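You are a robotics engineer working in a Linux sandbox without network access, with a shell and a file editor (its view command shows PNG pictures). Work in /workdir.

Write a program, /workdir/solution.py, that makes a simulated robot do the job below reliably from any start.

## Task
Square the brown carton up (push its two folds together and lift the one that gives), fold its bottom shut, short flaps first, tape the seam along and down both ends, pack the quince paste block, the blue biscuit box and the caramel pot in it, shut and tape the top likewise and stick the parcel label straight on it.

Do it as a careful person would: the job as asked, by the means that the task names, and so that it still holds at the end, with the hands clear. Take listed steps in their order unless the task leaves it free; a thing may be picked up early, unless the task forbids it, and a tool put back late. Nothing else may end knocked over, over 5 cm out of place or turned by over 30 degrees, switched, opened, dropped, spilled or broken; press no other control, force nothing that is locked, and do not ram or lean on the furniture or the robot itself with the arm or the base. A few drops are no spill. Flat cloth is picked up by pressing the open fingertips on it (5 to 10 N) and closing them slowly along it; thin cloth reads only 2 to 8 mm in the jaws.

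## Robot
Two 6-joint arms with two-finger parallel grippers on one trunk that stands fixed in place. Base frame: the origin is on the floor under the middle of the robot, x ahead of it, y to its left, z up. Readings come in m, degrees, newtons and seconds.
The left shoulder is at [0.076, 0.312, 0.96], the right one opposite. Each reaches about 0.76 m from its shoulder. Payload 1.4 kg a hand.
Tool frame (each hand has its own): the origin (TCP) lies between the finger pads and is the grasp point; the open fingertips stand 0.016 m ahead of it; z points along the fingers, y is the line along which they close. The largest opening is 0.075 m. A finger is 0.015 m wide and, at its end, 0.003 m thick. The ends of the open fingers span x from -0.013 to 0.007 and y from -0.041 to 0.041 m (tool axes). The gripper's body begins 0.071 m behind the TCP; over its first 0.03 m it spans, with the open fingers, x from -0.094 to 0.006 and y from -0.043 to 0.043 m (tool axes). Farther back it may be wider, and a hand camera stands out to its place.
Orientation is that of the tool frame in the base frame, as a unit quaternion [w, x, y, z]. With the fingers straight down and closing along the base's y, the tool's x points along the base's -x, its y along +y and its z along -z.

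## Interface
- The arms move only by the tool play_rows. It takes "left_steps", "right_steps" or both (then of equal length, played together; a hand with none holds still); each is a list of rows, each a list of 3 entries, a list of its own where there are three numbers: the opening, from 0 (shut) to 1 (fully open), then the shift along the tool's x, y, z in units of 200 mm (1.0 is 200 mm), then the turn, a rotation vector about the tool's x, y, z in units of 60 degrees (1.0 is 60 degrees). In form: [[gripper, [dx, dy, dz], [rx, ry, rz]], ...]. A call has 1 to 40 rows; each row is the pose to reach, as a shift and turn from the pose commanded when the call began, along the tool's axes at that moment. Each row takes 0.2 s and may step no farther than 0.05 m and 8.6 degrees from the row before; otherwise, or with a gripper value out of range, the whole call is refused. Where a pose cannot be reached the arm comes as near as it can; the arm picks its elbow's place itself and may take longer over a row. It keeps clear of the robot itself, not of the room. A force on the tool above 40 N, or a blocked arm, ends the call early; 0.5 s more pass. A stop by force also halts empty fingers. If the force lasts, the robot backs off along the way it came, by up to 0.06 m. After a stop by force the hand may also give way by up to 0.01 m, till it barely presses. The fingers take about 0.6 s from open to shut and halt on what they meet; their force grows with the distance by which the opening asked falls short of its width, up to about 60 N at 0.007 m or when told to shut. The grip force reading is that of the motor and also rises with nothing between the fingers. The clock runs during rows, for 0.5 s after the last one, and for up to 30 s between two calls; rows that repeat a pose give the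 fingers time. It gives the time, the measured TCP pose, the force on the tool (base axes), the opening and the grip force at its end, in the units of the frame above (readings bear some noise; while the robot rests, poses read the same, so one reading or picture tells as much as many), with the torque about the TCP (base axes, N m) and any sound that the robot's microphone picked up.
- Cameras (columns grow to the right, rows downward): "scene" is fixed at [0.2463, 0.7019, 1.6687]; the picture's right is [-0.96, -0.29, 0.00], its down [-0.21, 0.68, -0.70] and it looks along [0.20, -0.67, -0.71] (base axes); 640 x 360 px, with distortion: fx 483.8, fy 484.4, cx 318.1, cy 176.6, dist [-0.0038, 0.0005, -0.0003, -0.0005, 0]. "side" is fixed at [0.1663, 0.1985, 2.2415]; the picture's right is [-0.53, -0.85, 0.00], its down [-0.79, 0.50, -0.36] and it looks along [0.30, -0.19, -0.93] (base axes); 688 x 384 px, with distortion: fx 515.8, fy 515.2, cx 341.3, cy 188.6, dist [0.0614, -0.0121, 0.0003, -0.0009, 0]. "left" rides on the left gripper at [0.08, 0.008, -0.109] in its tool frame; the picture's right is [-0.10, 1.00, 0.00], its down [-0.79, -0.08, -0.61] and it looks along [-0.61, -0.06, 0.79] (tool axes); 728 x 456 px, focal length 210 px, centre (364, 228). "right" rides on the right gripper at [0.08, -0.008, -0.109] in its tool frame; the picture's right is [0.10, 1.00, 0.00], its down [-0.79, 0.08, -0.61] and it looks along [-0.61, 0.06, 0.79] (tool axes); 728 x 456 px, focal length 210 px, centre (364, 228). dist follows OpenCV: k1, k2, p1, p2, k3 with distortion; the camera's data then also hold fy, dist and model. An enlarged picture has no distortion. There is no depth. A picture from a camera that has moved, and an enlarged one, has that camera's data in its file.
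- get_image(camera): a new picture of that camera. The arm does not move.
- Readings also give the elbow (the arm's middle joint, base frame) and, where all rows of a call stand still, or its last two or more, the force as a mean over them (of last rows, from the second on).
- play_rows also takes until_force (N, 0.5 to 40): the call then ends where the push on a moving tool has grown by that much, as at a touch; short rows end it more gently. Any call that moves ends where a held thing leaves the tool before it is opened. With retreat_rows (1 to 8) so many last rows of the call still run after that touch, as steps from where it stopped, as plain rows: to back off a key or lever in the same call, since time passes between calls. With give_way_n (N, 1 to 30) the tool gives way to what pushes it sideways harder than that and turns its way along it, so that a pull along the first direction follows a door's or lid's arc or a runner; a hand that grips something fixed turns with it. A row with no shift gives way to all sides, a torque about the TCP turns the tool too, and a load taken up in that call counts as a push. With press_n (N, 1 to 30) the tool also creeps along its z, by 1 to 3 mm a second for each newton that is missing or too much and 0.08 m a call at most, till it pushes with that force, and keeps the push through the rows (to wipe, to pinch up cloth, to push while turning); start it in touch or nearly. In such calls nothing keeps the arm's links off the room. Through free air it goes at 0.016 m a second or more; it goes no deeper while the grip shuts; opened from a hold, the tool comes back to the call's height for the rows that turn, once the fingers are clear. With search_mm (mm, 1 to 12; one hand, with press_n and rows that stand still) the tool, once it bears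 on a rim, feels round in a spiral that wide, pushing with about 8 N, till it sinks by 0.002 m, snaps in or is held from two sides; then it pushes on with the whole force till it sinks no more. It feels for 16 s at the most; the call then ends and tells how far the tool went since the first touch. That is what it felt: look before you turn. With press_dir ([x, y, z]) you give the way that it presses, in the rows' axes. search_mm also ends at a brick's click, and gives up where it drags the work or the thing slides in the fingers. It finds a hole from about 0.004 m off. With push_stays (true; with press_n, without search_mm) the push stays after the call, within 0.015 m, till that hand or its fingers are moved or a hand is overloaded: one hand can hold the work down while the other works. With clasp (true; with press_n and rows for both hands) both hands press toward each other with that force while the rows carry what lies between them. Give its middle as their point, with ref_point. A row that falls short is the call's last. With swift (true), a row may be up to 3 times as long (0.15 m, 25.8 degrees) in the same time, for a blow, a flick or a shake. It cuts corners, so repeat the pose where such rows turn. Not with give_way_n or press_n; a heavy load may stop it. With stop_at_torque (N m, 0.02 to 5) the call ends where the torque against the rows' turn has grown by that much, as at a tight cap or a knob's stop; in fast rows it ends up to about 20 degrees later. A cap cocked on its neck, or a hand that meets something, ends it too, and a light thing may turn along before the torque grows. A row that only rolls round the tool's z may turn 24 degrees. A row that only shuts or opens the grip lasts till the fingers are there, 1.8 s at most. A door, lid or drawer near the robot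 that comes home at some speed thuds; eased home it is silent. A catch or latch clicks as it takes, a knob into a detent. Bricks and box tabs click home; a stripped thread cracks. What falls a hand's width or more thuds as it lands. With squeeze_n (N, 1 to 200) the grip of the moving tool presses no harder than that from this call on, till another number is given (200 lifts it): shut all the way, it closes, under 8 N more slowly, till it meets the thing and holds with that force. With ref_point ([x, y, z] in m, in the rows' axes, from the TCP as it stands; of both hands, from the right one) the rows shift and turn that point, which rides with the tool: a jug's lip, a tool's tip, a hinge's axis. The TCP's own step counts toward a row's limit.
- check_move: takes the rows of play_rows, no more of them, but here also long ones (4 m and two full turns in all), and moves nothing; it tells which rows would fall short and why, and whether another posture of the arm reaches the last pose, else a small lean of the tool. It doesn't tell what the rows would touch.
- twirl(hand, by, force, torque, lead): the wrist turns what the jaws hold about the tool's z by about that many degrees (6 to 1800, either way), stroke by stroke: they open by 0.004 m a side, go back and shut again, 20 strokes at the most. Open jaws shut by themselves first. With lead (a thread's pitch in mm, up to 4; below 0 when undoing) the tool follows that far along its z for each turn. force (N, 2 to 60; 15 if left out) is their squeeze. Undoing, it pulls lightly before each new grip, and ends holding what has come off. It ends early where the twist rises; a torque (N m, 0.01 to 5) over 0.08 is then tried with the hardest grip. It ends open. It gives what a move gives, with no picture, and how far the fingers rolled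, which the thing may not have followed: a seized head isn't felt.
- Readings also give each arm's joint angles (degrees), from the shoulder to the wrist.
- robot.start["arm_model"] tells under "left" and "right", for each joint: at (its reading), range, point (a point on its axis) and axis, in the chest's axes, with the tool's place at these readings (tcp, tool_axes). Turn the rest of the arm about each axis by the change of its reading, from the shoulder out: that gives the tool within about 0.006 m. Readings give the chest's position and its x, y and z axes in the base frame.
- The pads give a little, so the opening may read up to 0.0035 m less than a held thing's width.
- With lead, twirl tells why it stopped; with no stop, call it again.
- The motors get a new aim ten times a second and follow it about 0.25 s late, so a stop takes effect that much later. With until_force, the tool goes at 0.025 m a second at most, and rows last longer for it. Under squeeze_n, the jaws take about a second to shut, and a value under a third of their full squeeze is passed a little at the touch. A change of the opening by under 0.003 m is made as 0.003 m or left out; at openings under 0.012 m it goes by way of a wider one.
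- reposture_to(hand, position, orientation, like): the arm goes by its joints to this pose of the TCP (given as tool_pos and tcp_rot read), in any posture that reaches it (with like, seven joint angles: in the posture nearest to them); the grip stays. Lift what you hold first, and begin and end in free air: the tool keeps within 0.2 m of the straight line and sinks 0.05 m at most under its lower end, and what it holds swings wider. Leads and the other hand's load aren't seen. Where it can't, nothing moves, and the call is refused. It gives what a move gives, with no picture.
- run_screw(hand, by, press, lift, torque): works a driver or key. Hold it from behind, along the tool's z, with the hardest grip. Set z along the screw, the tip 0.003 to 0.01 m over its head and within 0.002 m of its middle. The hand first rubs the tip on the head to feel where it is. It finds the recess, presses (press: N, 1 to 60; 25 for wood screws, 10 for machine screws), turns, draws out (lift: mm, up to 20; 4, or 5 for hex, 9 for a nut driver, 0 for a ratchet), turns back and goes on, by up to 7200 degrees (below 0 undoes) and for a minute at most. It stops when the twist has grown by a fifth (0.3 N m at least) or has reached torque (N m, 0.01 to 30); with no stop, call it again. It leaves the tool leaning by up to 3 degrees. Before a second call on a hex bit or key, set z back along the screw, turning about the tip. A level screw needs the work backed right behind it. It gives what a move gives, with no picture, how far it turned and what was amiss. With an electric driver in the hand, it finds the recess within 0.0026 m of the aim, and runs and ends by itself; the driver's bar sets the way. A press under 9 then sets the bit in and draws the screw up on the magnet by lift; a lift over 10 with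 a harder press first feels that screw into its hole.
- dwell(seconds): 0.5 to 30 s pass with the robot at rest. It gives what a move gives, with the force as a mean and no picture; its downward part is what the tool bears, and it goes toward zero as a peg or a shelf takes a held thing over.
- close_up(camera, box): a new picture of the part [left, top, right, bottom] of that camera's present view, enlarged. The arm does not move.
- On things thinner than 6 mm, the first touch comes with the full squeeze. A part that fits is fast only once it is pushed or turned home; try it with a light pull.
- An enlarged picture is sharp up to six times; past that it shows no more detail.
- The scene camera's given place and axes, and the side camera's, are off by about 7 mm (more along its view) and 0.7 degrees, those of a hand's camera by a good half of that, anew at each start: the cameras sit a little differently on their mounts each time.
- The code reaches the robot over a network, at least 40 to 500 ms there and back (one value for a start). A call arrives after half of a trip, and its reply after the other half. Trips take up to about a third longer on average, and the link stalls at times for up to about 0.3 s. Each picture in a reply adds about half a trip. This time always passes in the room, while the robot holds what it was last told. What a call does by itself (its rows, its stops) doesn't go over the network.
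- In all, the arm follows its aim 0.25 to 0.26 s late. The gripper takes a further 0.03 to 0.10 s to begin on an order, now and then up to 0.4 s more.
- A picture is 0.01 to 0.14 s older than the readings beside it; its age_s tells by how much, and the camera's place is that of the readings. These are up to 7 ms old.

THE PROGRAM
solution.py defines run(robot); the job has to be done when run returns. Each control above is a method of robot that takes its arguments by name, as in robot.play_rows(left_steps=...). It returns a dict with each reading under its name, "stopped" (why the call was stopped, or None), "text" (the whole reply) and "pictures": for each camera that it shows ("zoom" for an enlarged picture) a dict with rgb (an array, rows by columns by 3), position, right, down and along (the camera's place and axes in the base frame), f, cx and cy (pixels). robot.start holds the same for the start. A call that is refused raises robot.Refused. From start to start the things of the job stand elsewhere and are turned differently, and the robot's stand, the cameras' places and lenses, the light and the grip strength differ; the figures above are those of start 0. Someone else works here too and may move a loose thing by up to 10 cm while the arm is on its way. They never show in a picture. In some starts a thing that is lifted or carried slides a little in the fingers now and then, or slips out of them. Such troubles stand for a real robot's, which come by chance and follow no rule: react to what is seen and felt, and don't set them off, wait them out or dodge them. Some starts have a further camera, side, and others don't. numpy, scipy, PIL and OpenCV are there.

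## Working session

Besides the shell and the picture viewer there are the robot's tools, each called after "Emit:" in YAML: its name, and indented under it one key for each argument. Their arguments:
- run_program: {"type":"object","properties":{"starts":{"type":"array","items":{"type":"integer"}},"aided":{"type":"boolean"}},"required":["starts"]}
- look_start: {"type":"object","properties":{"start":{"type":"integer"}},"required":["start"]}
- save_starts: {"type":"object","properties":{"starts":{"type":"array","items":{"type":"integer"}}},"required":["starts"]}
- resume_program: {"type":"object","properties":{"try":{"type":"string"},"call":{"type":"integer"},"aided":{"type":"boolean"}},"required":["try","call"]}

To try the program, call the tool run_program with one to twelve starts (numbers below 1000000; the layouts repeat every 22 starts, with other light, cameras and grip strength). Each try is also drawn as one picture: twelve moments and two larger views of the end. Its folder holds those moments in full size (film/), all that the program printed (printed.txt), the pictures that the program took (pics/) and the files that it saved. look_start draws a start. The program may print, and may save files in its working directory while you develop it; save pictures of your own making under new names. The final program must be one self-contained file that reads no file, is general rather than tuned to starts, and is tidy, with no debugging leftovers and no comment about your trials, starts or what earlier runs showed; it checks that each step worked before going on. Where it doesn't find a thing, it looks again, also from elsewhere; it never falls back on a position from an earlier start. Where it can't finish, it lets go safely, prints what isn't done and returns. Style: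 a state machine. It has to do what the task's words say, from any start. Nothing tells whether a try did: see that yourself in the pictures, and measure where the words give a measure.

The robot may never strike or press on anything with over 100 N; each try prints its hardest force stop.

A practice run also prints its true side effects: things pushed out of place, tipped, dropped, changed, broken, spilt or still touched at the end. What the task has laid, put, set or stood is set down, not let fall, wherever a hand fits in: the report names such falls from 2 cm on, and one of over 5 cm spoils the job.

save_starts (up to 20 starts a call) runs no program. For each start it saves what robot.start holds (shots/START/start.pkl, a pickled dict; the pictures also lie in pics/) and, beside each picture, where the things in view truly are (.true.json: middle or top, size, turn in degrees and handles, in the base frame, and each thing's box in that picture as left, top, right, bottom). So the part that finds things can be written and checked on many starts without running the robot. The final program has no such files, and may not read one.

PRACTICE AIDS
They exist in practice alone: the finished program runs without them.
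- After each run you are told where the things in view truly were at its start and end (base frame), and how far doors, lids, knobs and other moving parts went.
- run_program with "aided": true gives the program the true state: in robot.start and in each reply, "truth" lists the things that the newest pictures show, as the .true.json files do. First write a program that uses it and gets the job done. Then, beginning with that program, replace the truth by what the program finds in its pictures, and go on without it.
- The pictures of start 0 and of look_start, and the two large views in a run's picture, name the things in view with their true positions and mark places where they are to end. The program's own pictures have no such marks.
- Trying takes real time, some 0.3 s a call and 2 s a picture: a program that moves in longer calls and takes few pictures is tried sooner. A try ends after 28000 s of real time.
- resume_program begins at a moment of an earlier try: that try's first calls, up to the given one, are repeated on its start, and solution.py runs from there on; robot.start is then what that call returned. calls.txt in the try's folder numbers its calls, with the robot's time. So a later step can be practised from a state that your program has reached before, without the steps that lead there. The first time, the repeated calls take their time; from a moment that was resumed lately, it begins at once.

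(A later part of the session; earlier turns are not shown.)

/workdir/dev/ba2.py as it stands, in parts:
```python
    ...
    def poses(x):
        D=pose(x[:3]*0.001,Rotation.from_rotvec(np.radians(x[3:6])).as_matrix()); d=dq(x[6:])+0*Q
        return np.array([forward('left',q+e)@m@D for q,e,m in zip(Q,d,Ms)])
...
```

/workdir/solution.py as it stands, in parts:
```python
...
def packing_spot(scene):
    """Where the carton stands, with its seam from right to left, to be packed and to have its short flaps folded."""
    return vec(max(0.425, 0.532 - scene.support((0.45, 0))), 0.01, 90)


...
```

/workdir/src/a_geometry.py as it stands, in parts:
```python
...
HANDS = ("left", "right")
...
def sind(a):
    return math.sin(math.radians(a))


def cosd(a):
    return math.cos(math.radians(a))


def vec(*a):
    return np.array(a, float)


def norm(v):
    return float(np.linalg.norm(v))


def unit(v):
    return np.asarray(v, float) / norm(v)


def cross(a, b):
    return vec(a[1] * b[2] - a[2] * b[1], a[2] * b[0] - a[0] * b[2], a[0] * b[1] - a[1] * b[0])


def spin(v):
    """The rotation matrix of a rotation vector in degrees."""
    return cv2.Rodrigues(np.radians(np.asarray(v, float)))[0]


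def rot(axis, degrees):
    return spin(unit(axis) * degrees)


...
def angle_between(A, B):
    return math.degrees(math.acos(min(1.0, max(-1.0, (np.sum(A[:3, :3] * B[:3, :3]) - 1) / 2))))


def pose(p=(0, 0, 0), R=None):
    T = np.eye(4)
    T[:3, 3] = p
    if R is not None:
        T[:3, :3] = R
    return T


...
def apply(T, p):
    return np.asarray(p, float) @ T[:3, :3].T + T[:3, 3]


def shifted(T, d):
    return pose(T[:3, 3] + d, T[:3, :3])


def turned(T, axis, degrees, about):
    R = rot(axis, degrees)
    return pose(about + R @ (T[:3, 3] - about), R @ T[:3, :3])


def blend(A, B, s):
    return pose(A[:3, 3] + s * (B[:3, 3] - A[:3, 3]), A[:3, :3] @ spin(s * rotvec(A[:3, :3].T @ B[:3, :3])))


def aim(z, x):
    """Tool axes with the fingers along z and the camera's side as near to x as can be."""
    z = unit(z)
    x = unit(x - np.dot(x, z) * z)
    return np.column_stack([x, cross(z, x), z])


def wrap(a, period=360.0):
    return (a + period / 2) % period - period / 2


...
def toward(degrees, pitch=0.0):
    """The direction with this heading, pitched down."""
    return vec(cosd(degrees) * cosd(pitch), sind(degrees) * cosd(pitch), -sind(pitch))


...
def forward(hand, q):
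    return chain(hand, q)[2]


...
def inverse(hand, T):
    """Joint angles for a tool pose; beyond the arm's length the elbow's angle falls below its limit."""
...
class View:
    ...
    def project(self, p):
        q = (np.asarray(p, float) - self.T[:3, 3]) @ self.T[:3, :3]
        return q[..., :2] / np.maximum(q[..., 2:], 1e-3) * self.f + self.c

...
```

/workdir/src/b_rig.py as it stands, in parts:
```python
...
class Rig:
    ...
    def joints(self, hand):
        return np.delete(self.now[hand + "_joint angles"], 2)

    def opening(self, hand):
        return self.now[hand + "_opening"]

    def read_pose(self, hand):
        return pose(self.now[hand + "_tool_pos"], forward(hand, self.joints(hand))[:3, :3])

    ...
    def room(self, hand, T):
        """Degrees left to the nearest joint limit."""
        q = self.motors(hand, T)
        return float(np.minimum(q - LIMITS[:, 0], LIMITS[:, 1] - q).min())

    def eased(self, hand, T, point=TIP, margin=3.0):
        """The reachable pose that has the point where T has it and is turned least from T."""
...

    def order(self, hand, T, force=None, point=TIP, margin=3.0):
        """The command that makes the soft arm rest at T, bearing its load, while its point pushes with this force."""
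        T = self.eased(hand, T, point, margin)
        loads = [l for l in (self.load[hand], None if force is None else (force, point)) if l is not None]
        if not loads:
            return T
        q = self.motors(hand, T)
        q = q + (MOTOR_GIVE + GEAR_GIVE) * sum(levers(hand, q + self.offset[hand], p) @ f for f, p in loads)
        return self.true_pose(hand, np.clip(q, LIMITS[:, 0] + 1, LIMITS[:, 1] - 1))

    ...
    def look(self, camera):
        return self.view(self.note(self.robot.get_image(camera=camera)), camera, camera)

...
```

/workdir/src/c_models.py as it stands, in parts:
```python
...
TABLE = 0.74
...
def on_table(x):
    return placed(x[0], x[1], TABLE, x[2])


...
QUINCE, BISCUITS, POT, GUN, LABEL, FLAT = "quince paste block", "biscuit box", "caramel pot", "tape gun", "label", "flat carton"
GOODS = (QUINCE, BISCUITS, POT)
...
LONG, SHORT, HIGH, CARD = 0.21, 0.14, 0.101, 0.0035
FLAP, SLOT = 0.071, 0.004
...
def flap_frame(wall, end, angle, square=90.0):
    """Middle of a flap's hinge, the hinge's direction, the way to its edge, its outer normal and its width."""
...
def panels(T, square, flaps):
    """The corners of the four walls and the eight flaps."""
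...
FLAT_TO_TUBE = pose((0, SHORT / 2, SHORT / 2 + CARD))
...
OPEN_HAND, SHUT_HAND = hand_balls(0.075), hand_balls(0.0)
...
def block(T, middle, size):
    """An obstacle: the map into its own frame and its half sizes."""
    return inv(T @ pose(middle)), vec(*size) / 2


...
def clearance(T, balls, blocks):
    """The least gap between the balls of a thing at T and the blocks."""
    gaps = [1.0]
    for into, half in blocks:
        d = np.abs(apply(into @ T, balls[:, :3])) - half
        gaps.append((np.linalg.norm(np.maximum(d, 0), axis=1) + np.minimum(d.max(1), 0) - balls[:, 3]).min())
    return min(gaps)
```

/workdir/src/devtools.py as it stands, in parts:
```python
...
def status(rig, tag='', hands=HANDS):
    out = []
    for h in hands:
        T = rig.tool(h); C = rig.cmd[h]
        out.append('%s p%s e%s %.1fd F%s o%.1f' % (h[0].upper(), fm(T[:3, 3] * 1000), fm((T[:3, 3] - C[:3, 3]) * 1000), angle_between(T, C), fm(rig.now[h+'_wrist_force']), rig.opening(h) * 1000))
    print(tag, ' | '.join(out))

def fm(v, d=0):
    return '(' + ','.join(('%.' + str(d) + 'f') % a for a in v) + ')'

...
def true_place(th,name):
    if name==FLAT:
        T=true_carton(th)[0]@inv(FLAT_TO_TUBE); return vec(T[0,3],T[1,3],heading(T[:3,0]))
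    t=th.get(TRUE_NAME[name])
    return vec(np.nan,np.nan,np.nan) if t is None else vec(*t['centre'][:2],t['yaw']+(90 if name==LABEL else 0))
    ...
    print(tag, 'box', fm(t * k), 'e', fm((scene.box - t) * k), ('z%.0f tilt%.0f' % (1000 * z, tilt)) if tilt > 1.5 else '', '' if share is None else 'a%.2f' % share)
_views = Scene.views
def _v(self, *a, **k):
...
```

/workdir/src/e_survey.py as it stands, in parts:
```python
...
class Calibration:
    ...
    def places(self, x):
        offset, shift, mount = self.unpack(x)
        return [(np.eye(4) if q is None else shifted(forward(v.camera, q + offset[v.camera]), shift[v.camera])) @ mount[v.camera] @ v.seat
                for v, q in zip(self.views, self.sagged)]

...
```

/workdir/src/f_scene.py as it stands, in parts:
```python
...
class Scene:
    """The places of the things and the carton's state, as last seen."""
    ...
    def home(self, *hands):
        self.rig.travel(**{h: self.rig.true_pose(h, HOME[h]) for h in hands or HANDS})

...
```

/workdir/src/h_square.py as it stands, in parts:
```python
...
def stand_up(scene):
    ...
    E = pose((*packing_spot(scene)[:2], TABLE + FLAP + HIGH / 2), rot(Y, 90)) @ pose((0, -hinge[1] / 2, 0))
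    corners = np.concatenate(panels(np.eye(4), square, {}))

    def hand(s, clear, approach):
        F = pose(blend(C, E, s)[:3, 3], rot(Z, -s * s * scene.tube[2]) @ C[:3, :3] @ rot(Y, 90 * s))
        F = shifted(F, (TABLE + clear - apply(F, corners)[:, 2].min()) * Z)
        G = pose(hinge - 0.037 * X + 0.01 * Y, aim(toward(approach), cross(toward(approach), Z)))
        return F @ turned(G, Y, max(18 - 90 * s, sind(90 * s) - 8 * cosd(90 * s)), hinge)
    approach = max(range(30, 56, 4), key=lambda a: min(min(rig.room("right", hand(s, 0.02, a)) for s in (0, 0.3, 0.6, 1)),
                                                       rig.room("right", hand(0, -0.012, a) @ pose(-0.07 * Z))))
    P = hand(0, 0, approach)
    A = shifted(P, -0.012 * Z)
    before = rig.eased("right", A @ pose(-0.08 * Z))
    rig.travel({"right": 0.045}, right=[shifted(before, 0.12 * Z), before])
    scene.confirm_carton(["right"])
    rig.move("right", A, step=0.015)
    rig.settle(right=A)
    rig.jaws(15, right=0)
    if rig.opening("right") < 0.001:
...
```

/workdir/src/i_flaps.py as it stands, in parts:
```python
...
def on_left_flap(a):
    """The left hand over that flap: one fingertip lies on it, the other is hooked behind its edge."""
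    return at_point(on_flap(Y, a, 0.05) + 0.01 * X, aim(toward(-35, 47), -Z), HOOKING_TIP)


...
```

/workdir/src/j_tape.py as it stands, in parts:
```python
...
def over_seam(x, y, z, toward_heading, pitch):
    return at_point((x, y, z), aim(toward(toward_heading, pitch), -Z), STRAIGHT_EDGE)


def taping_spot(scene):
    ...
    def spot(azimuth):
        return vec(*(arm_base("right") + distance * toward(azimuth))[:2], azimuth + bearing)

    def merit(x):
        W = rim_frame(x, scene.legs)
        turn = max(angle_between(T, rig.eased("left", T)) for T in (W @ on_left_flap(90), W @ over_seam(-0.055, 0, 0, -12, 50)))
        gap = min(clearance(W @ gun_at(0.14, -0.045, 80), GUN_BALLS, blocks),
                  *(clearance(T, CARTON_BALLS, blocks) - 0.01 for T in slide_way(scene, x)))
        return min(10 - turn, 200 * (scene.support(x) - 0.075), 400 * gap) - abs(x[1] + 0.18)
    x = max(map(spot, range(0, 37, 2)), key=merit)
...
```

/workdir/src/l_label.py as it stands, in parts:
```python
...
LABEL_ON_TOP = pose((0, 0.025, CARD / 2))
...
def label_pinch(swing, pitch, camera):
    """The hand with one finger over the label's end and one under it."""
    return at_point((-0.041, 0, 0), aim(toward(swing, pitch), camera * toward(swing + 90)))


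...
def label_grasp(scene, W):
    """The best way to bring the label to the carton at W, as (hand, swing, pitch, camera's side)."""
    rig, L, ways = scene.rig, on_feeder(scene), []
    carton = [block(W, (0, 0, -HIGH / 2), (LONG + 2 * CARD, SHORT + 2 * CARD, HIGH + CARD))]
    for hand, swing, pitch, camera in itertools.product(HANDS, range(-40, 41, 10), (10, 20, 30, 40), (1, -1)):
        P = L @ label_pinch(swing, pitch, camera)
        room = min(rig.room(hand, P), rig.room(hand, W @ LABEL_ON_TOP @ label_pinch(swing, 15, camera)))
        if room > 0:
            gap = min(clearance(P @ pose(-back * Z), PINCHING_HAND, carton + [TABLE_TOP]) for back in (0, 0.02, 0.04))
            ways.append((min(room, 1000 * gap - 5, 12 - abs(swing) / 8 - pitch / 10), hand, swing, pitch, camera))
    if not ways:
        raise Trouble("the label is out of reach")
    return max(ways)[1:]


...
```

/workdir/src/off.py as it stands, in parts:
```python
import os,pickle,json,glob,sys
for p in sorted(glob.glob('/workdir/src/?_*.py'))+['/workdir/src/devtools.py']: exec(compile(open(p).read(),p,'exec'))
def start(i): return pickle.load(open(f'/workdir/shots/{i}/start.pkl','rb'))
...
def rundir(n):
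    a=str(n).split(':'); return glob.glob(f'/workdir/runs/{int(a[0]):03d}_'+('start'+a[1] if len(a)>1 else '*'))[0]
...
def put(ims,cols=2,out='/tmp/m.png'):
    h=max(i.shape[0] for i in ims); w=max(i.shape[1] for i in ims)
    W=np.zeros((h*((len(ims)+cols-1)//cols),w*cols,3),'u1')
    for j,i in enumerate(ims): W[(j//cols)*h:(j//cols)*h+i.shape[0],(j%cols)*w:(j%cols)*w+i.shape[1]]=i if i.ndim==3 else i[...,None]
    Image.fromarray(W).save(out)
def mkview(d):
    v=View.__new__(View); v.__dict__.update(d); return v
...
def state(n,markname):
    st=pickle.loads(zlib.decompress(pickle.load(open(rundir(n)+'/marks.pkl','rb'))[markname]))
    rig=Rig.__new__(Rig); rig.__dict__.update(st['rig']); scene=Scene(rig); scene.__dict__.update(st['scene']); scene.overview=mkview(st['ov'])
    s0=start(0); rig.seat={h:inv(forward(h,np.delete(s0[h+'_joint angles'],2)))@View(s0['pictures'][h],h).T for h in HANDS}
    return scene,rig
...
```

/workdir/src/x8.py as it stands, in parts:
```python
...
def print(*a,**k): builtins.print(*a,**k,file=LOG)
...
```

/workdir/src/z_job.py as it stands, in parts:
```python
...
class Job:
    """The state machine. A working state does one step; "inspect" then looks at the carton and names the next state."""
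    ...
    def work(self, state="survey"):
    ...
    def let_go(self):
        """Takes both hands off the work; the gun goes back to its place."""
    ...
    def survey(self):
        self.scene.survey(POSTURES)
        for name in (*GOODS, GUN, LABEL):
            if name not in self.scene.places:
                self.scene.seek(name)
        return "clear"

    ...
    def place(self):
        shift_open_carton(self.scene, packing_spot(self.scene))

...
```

Emit:
run_program:
  starts: [0,2,9,13]
  aided: true

```text
start 0: the program ran to its end; ended at 152 s after 93 calls; force stops 0; side effects: none; picture: runs/076_start0/film.png
truly, at the start (base frame, m): brown carton middle [0.511, -0.118, 0.742], turned -80.0 degrees; quince paste block middle [0.629, 0.25, 0.758], turned 25.0 degrees; brown carton inside top [0.467, -0.125, 0.813], turned -80.0 degrees; blue biscuit box middle [0.497, 0.12, 0.761], turned -5.0 degrees; caramel pot middle [0.458, 0.241, 0.764], turned 73.0 degrees; parcel label middle [0.722, 0.029, 0.815], turned -103.0 degrees; brown carton left bottom flap middle [0.424, -0.097, 0.748], turned to 0.0 degrees (shut 90.0, open 0.0); brown carton front bottom flap middle [0.426, -0.132, 0.742], turned to 0.0 degrees (shut 90.0, open 0.0); brown carton left wall middle [0.505, -0.083, 0.748], turned to 2.0 degrees (shut 90.0, open 0.0); brown carton back bottom flap middle [0.449, -0.27, 0.751], turned to 0.0 degrees (shut 90.0, open 0.0); brown carton back wall middle [0.534, -0.256, 0.751], turned to 178.0 degrees (shut 90.0, open 0.0); brown carton left top flap middle [0.586, -0.069, 0.748], turned to 0.0 degrees (shut 90.0, open 0.0); brown carton front top flap middle [0.596, -0.103, 0.742], turned to 0.0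 degrees (shut 90.0, open 0.0); brown carton back top flap middle [0.62, -0.241, 0.751], turned to 0.0 degrees (shut 90.0, open 0.0)
truly, at the end (base frame, m): brown carton middle [0.359, 0.004, 0.861], turned -90.0 degrees; quince paste block middle [0.629, 0.25, 0.758], turned 25.0 degrees; brown carton inside top [0.43, 0.005, 0.906], turned -90.0 degrees; blue biscuit box middle [0.522, 0.331, 0.761], turned 0.0 degrees; caramel pot middle [0.458, 0.241, 0.764], turned 73.0 degrees; parcel label middle [0.722, 0.029, 0.815], turned -103.0 degrees; brown carton left bottom flap middle [0.43, 0.112, 0.944], turned to -0.1 degrees (shut 90.0, open 0.0); brown carton left wall middle [0.43, 0.112, 0.861], turned to 89.9 degrees (shut 90.0, open 0.0); brown carton front bottom flap middle [0.359, 0.005, 0.948], turned to 0.6 degrees (shut 90.0, open 0.0); brown carton right bottom flap middle [0.431, -0.102, 0.944], turned to -0.0 degrees (shut 90.0, open 0.0); brown carton back bottom flap middle [0.502, 0.005, 0.948], turned to -0.1 degrees (shut 90.0, open 0.0); brown carton right wall middle [0.431, -0.102, 0.861], turned to 89.9 degrees (shut 90.0, open 0.0); brown carton left top flap middle [0.43, 0.111, 0.779], turned to 0.9 degrees (shut 90.0, open 0.0); brown carton back wall middle [0.502, 0.005, 0.861], turned to 90.1 degrees (shut 90.0, open 0.0); brown carton front top flap middle [0.36, 0.005, 0.775], turned to 1.4 degrees (shut 90.0, open 0.0); brown carton right top flap middle [0.431, -0.102, 0.779], turned to -0.0 degrees (shut 90.0, open 0.0)
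truly, parts that move: brown carton left bottom flap turns from 90 (shut) to 0 (open) degrees: 0 at the start, -0.1 to 0 on the way, -0.1 at the end; brown carton front bottom flap turns from 90 (shut) to 0 (open) degrees: 0 at the start, 0 to 0.7 on the way, 0.6 at the end; brown carton left wall turns from 90 (shut) to 0 (open) degrees: 2 at the start, 2 to 135 on the way, 89.9 at the end; brown carton back bottom flap turns from 90 (shut) to 0 (open) degrees: 0 at the start, -12 to 0 on the way, -0.1 at the end; brown carton back wall turns from 90 (shut) to 0 (open) degrees: 178 at the start, 45 to 178 on the way, 90.1 at the end; brown carton left top flap turns from 90 (shut) to 0 (open) degrees: 0 at the start, 0 to 3.5 on the way, 0.9 at the end; brown carton front top flap turns from 90 (shut) to 0 (open) degrees: 0 at the start, 0 to 1.4 on the way, 1.4 at the end; brown carton back top flap turns from 90 (shut) to 0 (open) degrees: 0 at the start, -0.7 to 0 on the way, -0.5 at the end
survey clear drag square stand CRASH
[]

start 2: the program ran to its end; ended at 247 s after 143 calls; force stops 0; side effects: none; picture: runs/076_start2/film.png
truly, at the start (base frame, m): brown carton middle [0.492, -0.266, 0.742], turned -84.0 degrees; quince paste block middle [0.4, -0.07, 0.758], turned 143.0 degrees; brown carton inside top [0.448, -0.271, 0.813], turned -84.0 degrees; blue biscuit box middle [0.526, 0.034, 0.761], turned -80.0 degrees; caramel pot middle [0.39, 0.123, 0.764], turned -27.0 degrees; parcel label middle [0.659, -0.113, 0.815], turned -70.0 degrees; brown carton left bottom flap middle [0.407, -0.24, 0.748], turned to 0.0 degrees (shut 90.0, open 0.0); brown carton front bottom flap middle [0.407, -0.275, 0.742], turned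 to 0.0 degrees (shut 90.0, open 0.0); brown carton back bottom flap middle [0.422, -0.415, 0.751], turned to 0.0 degrees (shut 90.0, open 0.0); brown carton left wall middle [0.488, -0.231, 0.748], turned to 2.0 degrees (shut 90.0, open 0.0); brown carton right bottom flap middle [0.43, -0.449, 0.744], turned to -0.0 degrees (shut 90.0, open 0.0); brown carton back wall middle [0.508, -0.405, 0.751], turned to 178.0 degrees (shut 90.0, open 0.0); brown carton right wall middle [0.512, -0.44, 0.744], turned to 2.0 degrees (shut 90.0, open 0.0); brown carton left top flap middle [0.57, -0.222, 0.748], turned to 0.0 degrees (shut 90.0, open 0.0); brown carton front top flap middle [0.578, -0.256, 0.742], turned to 0.0 degrees (shut 90.0, open 0.0); brown carton back top flap middle [0.594, -0.395, 0.751], turned to 0.0 degrees (shut 90.0, open 0.0)
truly, at the end (base frame, m): brown carton middle [0.348, 0.007, 0.861], turned -90.0 degrees; quince paste block middle [0.338, 0.252, 0.758], turned -120.0 degrees; brown carton inside top [0.419, 0.007, 0.906], turned -90.0 degrees; blue biscuit box middle [0.459, 0.256, 0.761], turned 0.0 degrees; caramel pot middle [0.547, 0.259, 0.764], turned 108.0 degrees; parcel label middle [0.659, -0.113, 0.815], turned -70.0 degrees; brown carton left bottom flap middle [0.419, 0.114, 0.944], turned to -0.0 degrees (shut 90.0, open 0.0); brown carton left wall middle [0.419, 0.114, 0.861], turned to 90.1 degrees (shut 90.0, open 0.0); brown carton front bottom flap middle [0.348, 0.007, 0.948], turned to 0.8 degrees (shut 90.0, open 0.0); brown carton right bottom flap middle [0.42, -0.1, 0.944], turned to -0.0 degrees (shut 90.0, open 0.0); brown carton back bottom flap middle [0.491, 0.008, 0.948], turned to 0.1 degrees (shut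 90.0, open 0.0); brown carton left top flap middle [0.419, 0.114, 0.779], turned to 1.0 degrees (shut 90.0, open 0.0); brown carton right wall middle [0.42, -0.1, 0.861], turned to 90.1 degrees (shut 90.0, open 0.0); brown carton back wall middle [0.491, 0.008, 0.861], turned to 89.9 degrees (shut 90.0, open 0.0); brown carton front top flap middle [0.349, 0.007, 0.775], turned to 1.4 degrees (shut 90.0, open 0.0); brown carton right top flap middle [0.42, -0.1, 0.779], turned to 0.0 degrees (shut 90.0, open 0.0)
truly, parts that move: brown carton left bottom flap turns from 90 (shut) to 0 (open) degrees: 0 at the start, 0 to 0 on the way, -0 at the end; brown carton front bottom flap turns from 90 (shut) to 0 (open) degrees: 0 at the start, 0 to 0.9 on the way, 0.8 at the end; brown carton back bottom flap turns from 90 (shut) to 0 (open) degrees: 0 at the start, -12.2 to 0.1 on the way, 0.1 at the end; brown carton left wall turns from 90 (shut) to 0 (open) degrees: 2 at the start, 2 to 135 on the way, 90.1 at the end; brown carton right bottom flap turns from 90 (shut) to 0 (open) degrees: -0 at the start, -0 to -0 on the way, -0 at the end; brown carton back wall turns from 90 (shut) to 0 (open) degrees: 178 at the start, 45 to 178 on the way, 89.9 at the end; brown carton right wall turns from 90 (shut) to 0 (open) degrees: 2 at the start, 2 to 135 on the way, 90.1 at the end; brown carton left top flap turns from 90 (shut) to 0 (open) degrees: 0 at the start, 0 to 3.7 on the way, 1 at the end
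survey clear !68[the left hand can't get there] clear drag square stand CRASH
[]

start 9: the program ran to its end; ended at 282 s after 171 calls; force stops 0; side effects: none; picture: runs/076_start9/film.png
truly, at the start (base frame, m): brown carton middle [0.526, -0.291, 0.742], turned -65.0 degrees; quince paste block middle [0.567, -0.072, 0.758], turned 159.0 degrees; brown carton inside top [0.485, -0.31, 0.813], turned -65.0 degrees; blue biscuit box middle [0.532, 0.201, 0.761], turned -177.0 degrees; caramel pot middle [0.506, 0.053, 0.764], turned 170.0 degrees; parcel label middle [0.722, 0.013, 0.815], turned -65.0 degrees; brown carton left bottom flap middle [0.436, -0.294, 0.748], turned to 0.0 degrees (shut 90.0, open 0.0); brown carton front bottom flap middle [0.448, -0.328, 0.742], turned to 0.0 degrees (shut 90.0, open 0.0); brown carton left wall middle [0.511, -0.259, 0.748], turned to 2.0 degrees (shut 90.0, open 0.0); brown carton back bottom flap middle [0.507, -0.454, 0.751], turned to 0.0 degrees (shut 90.0, open 0.0); brown carton left top flap middle [0.585, -0.224, 0.748], turned to 0.0 degrees (shut 90.0, open 0.0); brown carton right bottom flap middle [0.526, -0.484, 0.744], turned to -0.0 degrees (shut 90.0, open 0.0); brown carton front top flap middle [0.604, -0.254, 0.742], turned to 0.0 degrees (shut 90.0, open 0.0); brown carton back wall middle [0.585, -0.418, 0.751], turned to 178.0 degrees (shut 90.0, open 0.0)
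truly, at the end (base frame, m): brown carton middle [0.404, 0.024, 0.861], turned -91.0 degrees; quince paste block middle [0.719, 0.257, 0.758], turned -180.0 degrees; brown carton inside top [0.476, 0.023, 0.906], turned -91.0 degrees; blue biscuit box middle [0.532, 0.201, 0.761], turned -177.0 degrees; caramel pot middle [0.437, 0.257, 0.764], turned -57.0 degrees; parcel label middle [0.729, 0.016, 0.831], turned -65.0 degrees; brown carton left bottom flap middle [0.478, 0.129, 0.944], turned to -1.4 degrees (shut 90.0, open 0.0); brown carton front bottom flap middle [0.405, 0.024, 0.948], turned to 1.3 degrees (shut 90.0, open 0.0); brown carton left wall middle [0.478, 0.129, 0.861], turned to 89.2 degrees (shut 90.0, open 0.0); brown carton right bottom flap middle [0.473, -0.085, 0.944], turned to 0.0 degrees (shut 90.0, open 0.0); brown carton left top flap middle [0.478, 0.128, 0.779], turned to 1.2 degrees (shut 90.0, open 0.0); brown carton back bottom flap middle [0.547, 0.019, 0.948], turned to 1.4 degrees (shut 90.0, open 0.0); brown carton right wall middle [0.473, -0.085, 0.861], turned to 89.2 degrees (shut 90.0, open 0.0); brown carton front top flap middle [0.405, 0.024, 0.775], turned to 1.4 degrees (shut 90.0, open 0.0); brown carton back wall middle [0.548, 0.019, 0.861], turned to 90.8 degrees (shut 90.0, open 0.0); brown carton right top flap middle [0.473, -0.085, 0.779], turned to 0.2 degrees (shut 90.0, open 0.0)
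truly, parts that move: brown carton left bottom flap turns from 90 (shut) to 0 (open) degrees: 0 at the start, -3 to 0 on the way, -1.4 at the end; brown carton front bottom flap turns from 90 (shut) to 0 (open) degrees: 0 at the start, 0 to 2.9 on the way, 1.3 at the end; brown carton left wall turns from 90 (shut) to 0 (open) degrees: 2 at the start, 2 to 135 on the way, 89.2 at the end; brown carton back bottom flap turns from 90 (shut) to 0 (open) degrees: 0 at the start, -11 to 9.4 on the way, 1.4 at the end; brown carton left top flap turns from 90 (shut) to 0 (open) degrees: 0 at the start, 0 to 3.3 on the way, 1.2 at the end; brown carton right bottom flap turns from 90 (shut) to 0 (open) degrees: -0 at the start, -0 to -0 on the way, 0 at the end; brown carton front top flap turns from 90 (shut) to 0 (open) degrees: 0 at the start, 0 to 1.4 on the way, 1.4 at the end; brown carton back wall turns from 90 (shut) to 0 (open) degrees: 178 at the start, 45 to 178 on the way, 90.8 at the end
survey clear drag square stand !109[the flap is not in the jaws] stand !128[the flap is not in the jaws] stand !147[the flap is not in the jaws] stand CRASH
[]

start 13: the program ran to its end; ended at 159 s after 93 calls; force stops 0; side effects: none; picture: runs/076_start13/film.png
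truly, at the start (base frame, m): brown carton middle [0.475, -0.08, 0.742], turned -90.0 degrees; quince paste block middle [0.361, 0.182, 0.758], turned -178.0 degrees; brown carton inside top [0.43, -0.08, 0.813], turned -90.0 degrees; blue biscuit box middle [0.61, 0.275, 0.761], turned -114.0 degrees; caramel pot middle [0.45, 0.358, 0.764], turned 125.0 degrees; parcel label middle [0.665, 0.11, 0.815], turned -90.0 degrees; brown carton front bottom flap middle [0.389, -0.08, 0.742], turned to 0.0 degrees (shut 90.0, open 0.0); brown carton left bottom flap middle [0.393, -0.045, 0.748], turned to 0.0 degrees (shut 90.0, open 0.0); brown carton back bottom flap middle [0.389, -0.22, 0.751], turned to 0.0 degrees (shut 90.0, open 0.0); brown carton right bottom flap middle [0.393, -0.255, 0.744], turned to -0.0 degrees (shut 90.0, open 0.0); brown carton left wall middle [0.475, -0.045, 0.748], turned to 2.0 degrees (shut 90.0, open 0.0); brown carton back wall middle [0.475, -0.22, 0.751], turned to 178.0 degrees (shut 90.0, open 0.0); brown carton right wall middle [0.475, -0.255, 0.744], turned to 2.0 degrees (shut 90.0, open 0.0); brown carton left top flap middle [0.557, -0.045, 0.748], turned to 0.0 degrees (shut 90.0, open 0.0); brown carton front top flap middle [0.561, -0.08, 0.742], turned to 0.0 degrees (shut 90.0, open 0.0); brown carton back top flap middle [0.561, -0.22, 0.751], turned to 0.0 degrees (shut 90.0, open 0.0)
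truly, at the end (base frame, m): brown carton middle [0.348, 0.006, 0.861], turned -90.0 degrees; quince paste block middle [0.539, 0.363, 0.758], turned -90.0 degrees; brown carton inside top [0.419, 0.006, 0.906], turned -90.0 degrees; blue biscuit box middle [0.61, 0.275, 0.761], turned -114.0 degrees; caramel pot middle [0.45, 0.358, 0.764], turned 125.0 degrees; parcel label middle [0.665, 0.11, 0.815], turned -90.0 degrees; brown carton left bottom flap middle [0.42, 0.113, 0.944], turned to -0.0 degrees (shut 90.0, open 0.0); brown carton left wall middle [0.42, 0.113, 0.861], turned to 90.1 degrees (shut 90.0, open 0.0); brown carton front bottom flap middle [0.348, 0.006, 0.948], turned to 0.6 degrees (shut 90.0, open 0.0); brown carton right bottom flap middle [0.419, -0.101, 0.944], turned to 0.0 degrees (shut 90.0, open 0.0); brown carton back bottom flap middle [0.491, 0.006, 0.948], turned to -0.1 degrees (shut 90.0, open 0.0); brown carton left top flap middle [0.42, 0.113, 0.779], turned to 1.0 degrees (shut 90.0, open 0.0); brown carton right wall middle [0.419, -0.101, 0.861], turned to 90.1 degrees (shut 90.0, open 0.0); brown carton back wall middle [0.491, 0.006, 0.861], turned to 89.9 degrees (shut 90.0, open 0.0); brown carton front top flap middle [0.348, 0.006, 0.775], turned to 1.2 degrees (shut 90.0, open 0.0); brown carton right top flap middle [0.419, -0.101, 0.779], turned to 0.0 degrees (shut 90.0, open 0.0)
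truly, parts that move: brown carton front bottom flap turns from 90 (shut) to 0 (open) degrees: 0 at the start, 0 to 0.6 on the way, 0.6 at the end; brown carton left bottom flap turns from 90 (shut) to 0 (open) degrees: 0 at the start, 0 to 0 on the way, -0 at the end; brown carton back bottom flap turns from 90 (shut) to 0 (open) degrees: 0 at the start, -12.5 to 0 on the way, -0.1 at the end; brown carton right bottom flap turns from 90 (shut) to 0 (open) degrees: -0 at the start, -0 to -0 on the way, 0 at the end; brown carton left wall turns from 90 (shut) to 0 (open) degrees: 2 at the start, 2 to 135 on the way, 90.1 at the end; brown carton back wall turns from 90 (shut) to 0 (open) degrees: 178 at the start, 45 to 178 on the way, 89.9 at the end; brown carton right wall turns from 90 (shut) to 0 (open) degrees: 2 at the start, 2 to 135 on the way, 90.1 at the end; brown carton left top flap turns from 90 (shut) to 0 (open) degrees: 0 at the start, 0 to 3.9 on the way, 1 at the end
survey clear drag square stand CRASH
[]
```

```bash
cd /workdir/runs; tail -n 12 076_start13/log.txt | cut -c1-200; echo; cat 076_start9/log.txt | cut -c1-230 | head -44; echo; grep -v -E "^  File|^    [a-z]|Traceback" 076_start2/log.txt | cut -c1-250 | head -30
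```

```text
    state = getattr(self, state)() or "inspect"
            ~~~~~~~~~~~~~~~~~~~~^^
  File "solution.py", line 2130, in g
    try: r=f()
           ~^^
  File "solution.py", line 1883, in inspect
    if not near(scene.box, packing_spot(scene), 0.025, 10):
           ~~~~^^^^^^^^^^^^^^^^^^^^^^^^^^^^^^^^^^^^^^^^^^^
  File "solution.py", line 1806, in near
    return norm((place - spot[:len(place)])[:2]) < distance and abs(wrap(place[2] - spot[2])) < degrees
                 ~~~~~~^~~~~~~~~~~~~~~~~~~
ValueError: operands could not be broadcast together with shapes (8,) (3,) 

   B(527,203,3)e(-5,2,0) Q(561,-70,-22)e(-6,2,-1) C(501,55,0)e(-5,2,0)
MARK clear36 t35
   B(527,203,3)e(-5,2,0) Q(724,257,180)e(5,0,-0) C(430,258,180)e(-7,1,-0)
   tube (549,-353,25,2) e (-7,1,0,0) tilt0 a0.96
MARK drag74 t96
   confirm (0,-3,-1) 0.70
   tube (483,-127,2,2) e (-7,0,0,-0) tilt0 a0.95
MARK square84 t117
   confirm (-4,-0,-1) 0.87
   lifted 46
   85: 87
   101: 105
   tube (471,-88,-1,93) e (-6,-0,-0,0) tilt0 a0.88
MARK stand101 t172
   confirm (-0,0,0) 0.83

   at trouble L p(328,275,1063) e(-0,0,3) 0.2d F(0,-0,2) o0.0 | R p(387,-6,868) e(2,8,21) 1.8d F(-0,1,1) o0.0
 T: sq125.7 bb=4 fb=2 lb=-1 lt=1 p(522,-37,815) x(1.00,0.01,0.03) y(-0.01,1.00,-0.00)
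stand: the flap is not in the jaws
   tube (510,-104,11,93) e (-6,-1,-0,1) tilt0 a0.89
MARK stand120 t200
   confirm (0,0,0) 0.88

   at trouble L p(330,273,1059) e(2,-2,-1) 0.1d F(1,1,1) o15.2 | R p(410,-37,876) e(1,5,12) 3.1d F(0,1,2) o0.0
 T: sq120.9 bb=3 fb=1 lb=-1 p(544,-9,814) x(0.93,0.36,0.00) y(-0.36,0.93,0.00)
stand: the flap is not in the jaws
   tube (539,-77,32,93) e (-5,0,0,1) tilt0 a0.87
MARK stand139 t227
   confirm (-1,-0,-0) 0.82

   at trouble L p(329,275,1061) e(2,1,1) 0.1d F(1,-0,1) o30.0 | R p(425,-52,873) e(-0,2,6) 2.1d F(-1,-1,3) o0.0
 T: sq122.4 bb=3 fb=1 lb=-2 p(543,-5,814) x(0.84,0.55,0.00) y(-0.55,0.84,0.00)
stand: the flap is not in the jaws
   tube (569,-60,40,94) e (-4,2,1,0) tilt0 a0.87
MARK stand158 t256
   confirm (-2,-2,-1) 0.78
Traceback (most recent call last):
  File "solution.py", line 2139, in run
    try: job.work(state)
         ~~~~~~~~^^^^^^^
  File "solution.py", line 1825, in work
    state = getattr(self, state)() or "inspect"
            ~~~~~~~~~~~~~~~~~~~~^^
  File "solution.py", line 2130, in g

   B(530,36,-80)e(4,2,-0) Q(404,-69,-37)e(4,1,-0) C(393,124,0)e(3,1,-0)
MARK clear36 t38
   [68 play_rows] left hand out of reach, approached as far as the arm can: row 9 (row 9: the arm would meet the other arm; short by 0.027 m and 3.0 degrees)

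   at trouble L p(417,-45,926) e(0,-0,0) 0.0d F(2,-3,2) o75.0 | R p(435,-139,1085) e(1,-1,1) 0.3d F(0,-1,-1) o0.0
 T: sq2.0  p(492,-266,814) x(0.99,0.11,0.00) y(-0.11,0.99,-0.00)
clear: the left hand can't get there
   [71 play_rows] left hand out of reach, approached as far as the arm can: row 1 (row 1: the arm would meet the other arm; short by 0.013 m and 0.0 degrees)
letting go: the left hand can't get there
   tube (505,-334,6,2) e (5,2,-0,-0) tilt0 a0.97
MARK clear79 t109
   B(461,258,180)e(2,2,0) Q(341,256,240)e(3,4,-0) C(563,257,180)e(16,-2,0)
   tube (505,-334,6,2) e (5,2,-0,-0) tilt0 a0.97
MARK drag101 t141
   confirm (-2,-4,0) 0.92
   tube (474,-128,2,2) e (5,1,-0,-0) tilt0 a0.98
MARK square111 t162
   confirm (-4,-0,1) 0.92
   lifted 44
   85: 87
   101: 104
   tube (466,-78,2,93) e (5,0,-0,1) tilt0 a0.94
MARK stand128 t219
   confirm (2,-0,-0) 0.79
         ~~~~~~~~^^^^^^^
            ~~~~~~~~~~~~~~~~~~~~^^
           ~^^
           ~~~~^^^^^^^^^^^^^^^^^^^^^^^^^^^^^^^^^^^^^^^^^^^
                 ~~~~~~^~~~~~~~~~~~~~~~~~~
ValueError: operands could not be broadcast together with shapes (8,) (3,) 
```

```bash
cd /workdir/src; cat > /tmp/v.py <<'E'
exec(open('/workdir/src/off.py').read())
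# usage: v.py run:start name[:idx] ...   (t-files are cropped round the carton)
d=rundir(sys.argv[1]); ims=[]
for a in sys.argv[2:]:
    n,*k=a.split(':'); V,th=pickle.load(open(f'{d}/{n}.pkl','rb'))
    for i in ([int(c) for c in k[0]] if k else range(len(V))):
        v=mkview(V[i]); im=v.rgb
        if n[0]=='t':
            c=v.project(th['brown carton']['centre']); x0=int(np.clip(c[0]-130,0,im.shape[1]-260)); y0=int(np.clip(c[1]-95,0,im.shape[0]-160)); im=im[y0:y0+160,x0:x0+260]
        ims.append(cv2.resize(np.clip((im/255.)**0.75*255,0,255).astype('u1'),(560,340),interpolation=cv2.INTER_CUBIC))
put(ims,2)
E
ls ../runs/076_start9/*.pkl | xargs -n1 basename | tr '\n' ' '; python3 /tmp/v.py 76:9 v104 t109 t128; python3 - <<'E'
exec(open('/workdir/src/off.py').read())
for s in (0,2,9,13):
    M=pickle.load(open(rundir('76:%d'%s)+'/marks.pkl','rb')); k=[k for k in M if k.startswith('stand')][0]
    scene,rig=state('76:%d'%s,k); print(s,fm(scene.tube,3),fm(packing_spot(scene),3),fm(rig.offset['right'],1))
E
```

```text
marks.pkl t110.pkl t129.pkl t148.pkl v074.pkl v078.pkl v084.pkl v088.pkl v101.pkl v104.pkl v120.pkl v123.pkl v139.pkl v142.pkl v158.pkl v161.pkl v171.pkl 0 (0.470,-0.064,3.901,92.074) (0.430,0.010,90.000) (0.4,-0.4,0.1,2.0,1.3,-0.4)
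2 (0.466,-0.078,1.613,92.966) (0.425,0.010,90.000) (-0.2,-0.4,0.8,2.6,-1.2,-0.2)
9 (0.471,-0.088,-0.916,92.573) (0.474,0.010,90.000) (1.1,0.1,0.8,-0.3,3.5,-3.2)
13 (0.468,-0.080,1.885,93.391) (0.425,0.010,90.000) (-0.4,-0.3,0.4,-0.5,-0.9,1.6)Traceback (most recent call last):
  File "/tmp/v.py", line 5, in <module>
    n,*k=a.split(':'); V,th=pickle.load(open(f'{d}/{n}.pkl','rb'))
                                        ~~~~^^^^^^^^^^^^^^^^^^^^^
FileNotFoundError: [Errno 2] No such file or directory: '/workdir/runs/076_start9/t109.pkl'
```

```bash
cd /workdir/src; python3 /tmp/v.py 76:9 v104 t110 t129; sed -n 104,111p ../runs/076_start9/calls.txt | cut -c1-200
```

```text
104 177.5 s get_image
105 179.5 s play_rows
106 180.4 s play_rows
107 181.2 s play_rows
108 182.1 s play_rows
109 185.6 s play_rows
110 185.8 s get_image
111 186.8 s reposture_to
```

View /tmp/m.png

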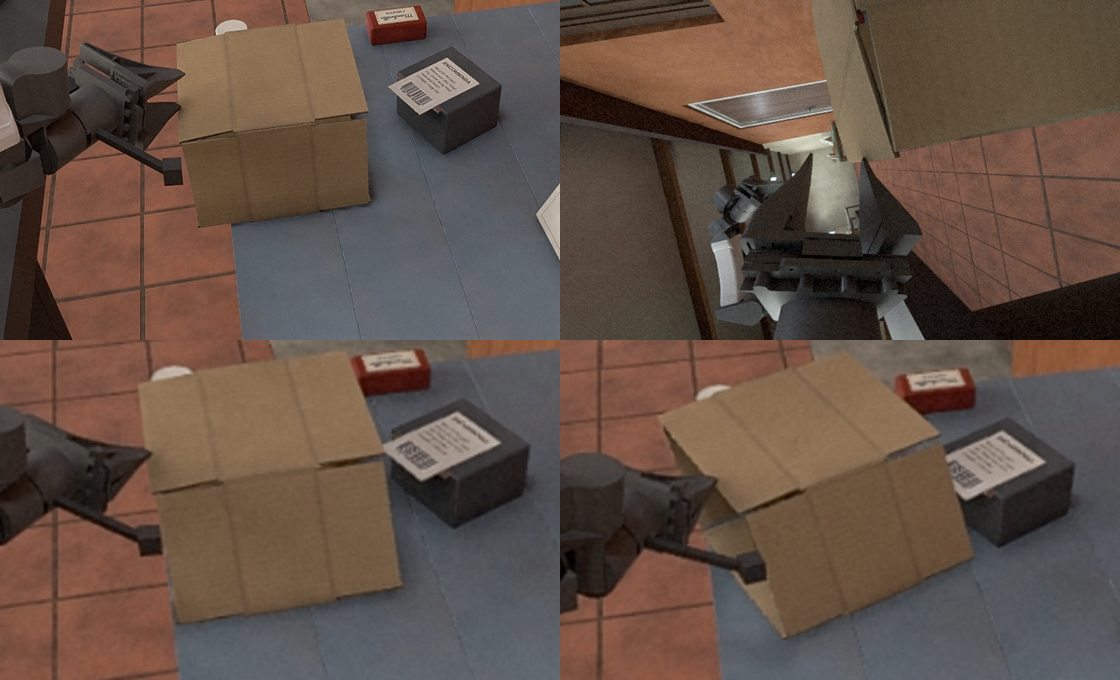

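```bash
cd /workdir/src; cat > /tmp/p5.py <<'E'
exec(open('/workdir/src/off.py').read())
def blocks_of(boards):
    out=[]
    for b in boards:
        c=b.mean(0); e=[b[4]-b[0],b[2]-b[0],b[1]-b[0]]; R=np.column_stack([unit(v) for v in e])
        if np.linalg.det(R)<0: R[:,2]*=-1
        out.append(block(pose(c,R),(0,0,0),[norm(v) for v in e]))
    return out
CAM=OPEN_HAND[-1:]
for s in (0,2,9,13):
    M=pickle.load(open(rundir('76:%d'%s)+'/marks.pkl','rb')); k=[k for k in M if k.startswith('stand')][0]
    scene,rig=state('76:%d'%s,k); square=scene.tube[3]
    C = on_table(scene.tube) @ FLAT_TO_TUBE; hinge = flap_frame("back", "bottom", 0, square)[0]
    E = pose((*packing_spot(scene)[:2], TABLE + FLAP + HIGH / 2), rot(Y, 90)) @ pose((0, -hinge[1] / 2, 0))
    corners = np.concatenate(panels(np.eye(4), square, {}))
    for y in (0.01,-0.015,-0.03):
        def frame(s,clear):
            F = pose(blend(C, E, s)[:3, 3], rot(Z, -s * s * scene.tube[2]) @ C[:3, :3] @ rot(Y, 90 * s))
            return shifted(F, (TABLE + clear - apply(F, corners)[:, 2].min()) * Z)
        def hand(s, clear, approach):
            G = pose(hinge - 0.037 * X + y * Y, aim(toward(approach), cross(toward(approach), Z)))
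            return frame(s,clear) @ turned(G, Y, max(18 - 90 * s, sind(90 * s) - 8 * cosd(90 * s)), hinge)
        o=[]
        for a in range(30,56,6):
            r=min(min(rig.room("right", hand(s, 0.02, a)) for s in (0, 0.3, 0.6, 1)), rig.room("right", hand(0, -0.012, a) @ pose(-0.07 * Z)))
            g=min(clearance(hand(0,-0.012,a)@pose(-b*Z),CAM,blocks_of(panels(C,square,{}))) for b in (0,.02,.04))
            g2=clearance(hand(0.3,0,a),CAM,blocks_of(panels(frame(0.3,0),square,{})))
            o.append('%d:r%.0f g%.0f/%.0f'%(a,r,1000*g,1000*g2))
        print(s,y,' '.join(o))
E
python3 /tmp/p5.py
```

```text
0 0.01 30:r-24 g12/11 36:r-13 g7/2 42:r4 g5/-0 48:r-2 g5/2 54:r-6 g4/3
0 -0.015 30:r-16 g29/25 36:r6 g26/23 42:r1 g27/25 48:r-5 g28/27 54:r-8 g28/28
0 -0.03 30:r-12 g40/37 36:r4 g40/37 42:r-1 g42/40 48:r-6 g43/42 54:r-9 g43/43
2 0.01 30:r-16 g12/11 36:r9 g7/1 42:r2 g5/-0 48:r-5 g5/2 54:r-11 g4/3
2 -0.015 30:r4 g29/25 36:r5 g26/23 42:r-3 g27/25 48:r-10 g28/27 54:r-15 g28/28
2 -0.03 30:r7 g40/37 36:r3 g40/37 42:r-5 g41/40 48:r-12 g43/42 54:r-17 g43/43
9 0.01 30:r-57 g12/11 36:r-46 g7/2 42:r-35 g5/-0 48:r-23 g5/2 54:r-8 g4/3
9 -0.015 30:r-49 g29/25 36:r-39 g26/23 42:r-29 g27/25 48:r-18 g28/27 54:r-11 g28/28
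9 -0.03 30:r-45 g40/37 36:r-35 g40/37 42:r-25 g41/40 48:r-16 g43/42 54:r-13 g43/43
13 0.01 30:r-23 g12/11 36:r-9 g7/1 42:r4 g5/-0 48:r-2 g5/2 54:r-6 g4/3
13 -0.015 30:r-15 g29/25 36:r7 g26/23 42:r1 g27/24 48:r-5 g28/27 54:r-9 g28/28
13 -0.03 30:r-4 g40/37 36:r4 g40/37 42:r-2 g41/39 48:r-7 g43/42 54:r-11 g43/43
```

```bash
cd /workdir/src; cat > ed.py <<'E'
def sub(p,a,b,n=1):
    p='/workdir/src/'+p; s=open(p).read(); assert a in s,(p,a); open(p,'w').write(s.replace(a,b) if n==0 else s.replace(a,b,n))
def cut(p,a,b,new):
    p='/workdir/src/'+p; s=open(p).read(); i=s.index(a); j=s.index(b,i) if b else len(s); open(p,'w').write(s[:i]+new+s[j:])
E
python3 - <<'E'
from ed import *
sub('z_job.py',"norm((place - spot[:len(place)])[:2])","norm(place[:2] - spot[:2])")
sub('z_job.py','''        for name in (*GOODS, GUN, LABEL):
''','''        self.scene.home()
        for name in (*GOODS, GUN, LABEL):
''')
sub('b_rig.py','''    def order(self, hand, T, force''','''    def comfort(self, hand, *poses):
        """The least room at these poses; below three degrees it falls with the turn that makes a pose reachable."""
        return min(max(self.room(hand, T), 3 - 3 * angle_between(T, self.eased(hand, T))) for T in poses)

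    def order(self, hand, T, force''')
sub('h_square.py',"hinge - 0.037 * X + 0.01 * Y","hinge - 0.037 * X - 0.015 * Y")
cut('h_square.py','    approach = max(range(30, 56, 4)','    P = hand(0, 0, approach)','''    approach = max(range(30, 56, 3), key=lambda a: rig.comfort("right", hand(0, -0.012, a) @ pose(-0.07 * Z), *[hand(s, 0.02, a) for s in (0, 0.3, 0.6, 1)]))
''')
sub('j_tape.py','''        turn = max(angle_between(T, rig.eased("left", T)) for T in (W @ on_left_flap(90), W @ over_seam(-0.055, 0, 0, -12, 50)))
''','''        left = rig.comfort("left", W @ on_left_flap(90), W @ over_seam(-0.055, 0, 0, -12, 50))
''')
sub('j_tape.py',"min(10 - turn, 200","min(10, 9 + left / 3, 200")
sub('l_label.py','''        room = min(rig.room(hand, P), rig.room(hand, W @ LABEL_ON_TOP @ label_pinch(swing, 15, camera)))
''','''        room = min(rig.room(hand, T) for T in (P, W @ LABEL_ON_TOP @ label_pinch(swing, 15, camera)))
''')
E
cat > fake.py <<'E'
"""Runs the final program without physics or checks, to catch Python errors and unreachable poses."""
import ast,glob,sys,pickle,zlib,time
src=''.join(open(p).read() for p in sorted(glob.glob('/workdir/src/?_*.py')))
class NoRaise(ast.NodeTransformer):
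    def visit_Raise(s,n): return ast.copy_location(ast.Pass(),n)
exec(compile(ast.fix_missing_locations(NoRaise().visit(ast.parse(src))),'final','exec'))
exec(open('/workdir/src/devtools.py').read().split('_views = Scene.views')[0])
box_err=tube_err=lambda *a:None
import json
N=int(sys.argv[1]) if len(sys.argv)>1 else 13
S0=pickle.load(open(f'/workdir/shots/{N}/start.pkl','rb'))
th={}
for f in glob.glob(f'/workdir/shots/{N%22}/pics/*.true.json')+glob.glob(f'/workdir/shots/{N%22+22}/pics/*.true.json'):
    for t in json.load(open(f))['things']: th.setdefault(t['name'],t)
class Fake:
    class Refused(Exception): pass
    def __init__(s):
        s.start=dict(S0,text=''); s.T={h:forward(h,np.delete(S0[h+'_joint angles'],2)) for h in HANDS}; s.w={h:.075 for h in HANDS}; s.n=0; s.t=0
    def reply(s,**k):
        s.n+=1; r=dict(text='',stopped=None,t=s.t,**k)
        for h in HANDS: r.update({h+'_joint angles':np.insert(inverse(h,s.T[h]),2,0),h+'_tool_pos':s.T[h][:3,3],h+'_opening':s.w[h],h+'_wrist_force':np.zeros(3)})
        return r
    def play_rows(s,**k):
        for h in HANDS:
            if h+'_steps' in k:
                w,d,r=k[h+'_steps'][-1]; s.T[h]=s.T[h]@pose(vec(*d)*.2,spin(vec(*r)*60)); s.w[h]=w*.075; n=len(k[h+'_steps'])
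        s.t+=.2*n+.5; return s.reply()
    def reposture_to(s,hand,like,**k): s.T[hand]=forward(hand,np.delete(like,2)); return s.reply()
    def dwell(s,seconds): s.t+=seconds; return s.reply()
    def get_image(s,camera): return s.reply(pictures={camera:S0['pictures'][camera]})
    def close_up(s,camera,box): return s.reply(pictures={'zoom':S0['pictures'][camera]})
_fit=fit
def fit(views,model,start,*a,**k):
    _fit(views,model,start,a[0],(4,)); return np.array(start,float),np.array([[100.,0]])
def survey(s,postures):
    s.overview=s.rig.look('scene'); s.places={n:true_place(th,n) for n in GOODS+(LABEL,)}; s.places[GUN]=vec(.52,-.5,0)
    f=true_place(th,FLAT); s.tube=vec(f[0],f[1],wrap(f[2],180),2); s.edges=np.float32([[[.3,-.8]],[[.9,-.8]],[[.9,.45]],[[.3,.45]]])
Scene.survey=survey
_t=taped; taped=lambda *a:_t(*a) or True
_l=label_on_top; label_on_top=lambda *a:(_l(*a) if J.tries['label',len(J.done)] else None)
import io,contextlib
out=io.StringIO(); R=Fake(); J=Job(R); t0=time.time()
with contextlib.redirect_stdout(out): J.work(); J.let_go()
print([k[0] for k in J.tries if k[0]!='inspect'],R.n,'calls, t %.0f, cpu %.0f'%(R.t,time.time()-t0),out.getvalue()[-60:])
E
python3 fake.py 13; sed -i 's/for y in (0.01,-0.015,-0.03)/for y in (-0.015,)/; s/r=min(min(rig.room.*/r=rig.comfort("right",hand(0, -0.012, a) @ pose(-0.07 * Z), *[hand(s, 0.02, a) for s in (0, 0.3, 0.6, 1)])/; s/range(30,56,6)/range(30,56,3)/' /tmp/p5.py; python3 /tmp/p5.py
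```

```text
0 -0.015 30:r-3 g29/25 33:r1 g27/24 36:r6 g26/23 39:r4 g26/23 42:r1 g27/25 45:r-1 g28/26 48:r-3 g28/27 51:r-5 g28/28 54:r-6 g28/28
2 -0.015 30:r4 g29/25 33:r8 g27/23 36:r5 g26/23 39:r2 g26/23 42:r-1 g27/25 45:r-5 g28/26 48:r-10 g28/27 51:r-13 g28/28 54:r-15 g28/28
9 -0.015 30:r-29 g29/25 33:r-25 g27/23 36:r-20 g26/23 39:r-16 g26/23 42:r-12 g27/25 45:r-8 g28/26 48:r-5 g28/27 51:r-7 g28/28 54:r-8 g28/28
13 -0.015 30:r-2 g29/25 33:r2 g27/23 36:r7 g26/23 39:r4 g26/23 42:r1 g27/24 45:r-1 g28/26 48:r-4 g28/27 51:r-5 g28/28 54:r-7 g28/28Traceback (most recent call last):
  File "/workdir/src/fake.py", line 43, in <module>
    with contextlib.redirect_stdout(out): J.work(); J.let_go()
                                          ~~~~~~^^
  File "final", line 1828, in work
  File "final", line 1931, in tape
  File "final", line 1634, in tape_seam
  File "final", line 1592, in lay_tape
  File "final", line 1536, in to
  File "final", line 1528, in order
TypeError: 'NoneType' object is not subscriptable
```

```bash
cd /workdir/src; sed -i "s/r=dict(text='',stopped/r=dict(text='heard: rip',stopped/" fake.py; python3 fake.py 13; python3 fake.py 2; cp /tmp/v.py v.py
```

```text
['survey', 'clear', 'drag', 'square', 'stand', 'first_flaps', 'second_flap', 'tape', 'turn', 'place', 'flare', 'pack', 'pack', 'pack', 'first_flaps', 'second_flap', 'tape', 'label'] 417 calls, t 680, cpu 8  label (0,0,0)
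   label (0.0,0.0,0.0) 0.89
The job is done.

['survey', 'clear', 'drag', 'square', 'stand', 'first_flaps', 'second_flap', 'tape', 'turn', 'place', 'flare', 'pack', 'pack', 'pack', 'first_flaps', 'second_flap', 'tape', 'label'] 429 calls, t 688, cpu 7  label (0,0,0)
   label (0.0,0.0,0.0) 0.89
The job is done.
```

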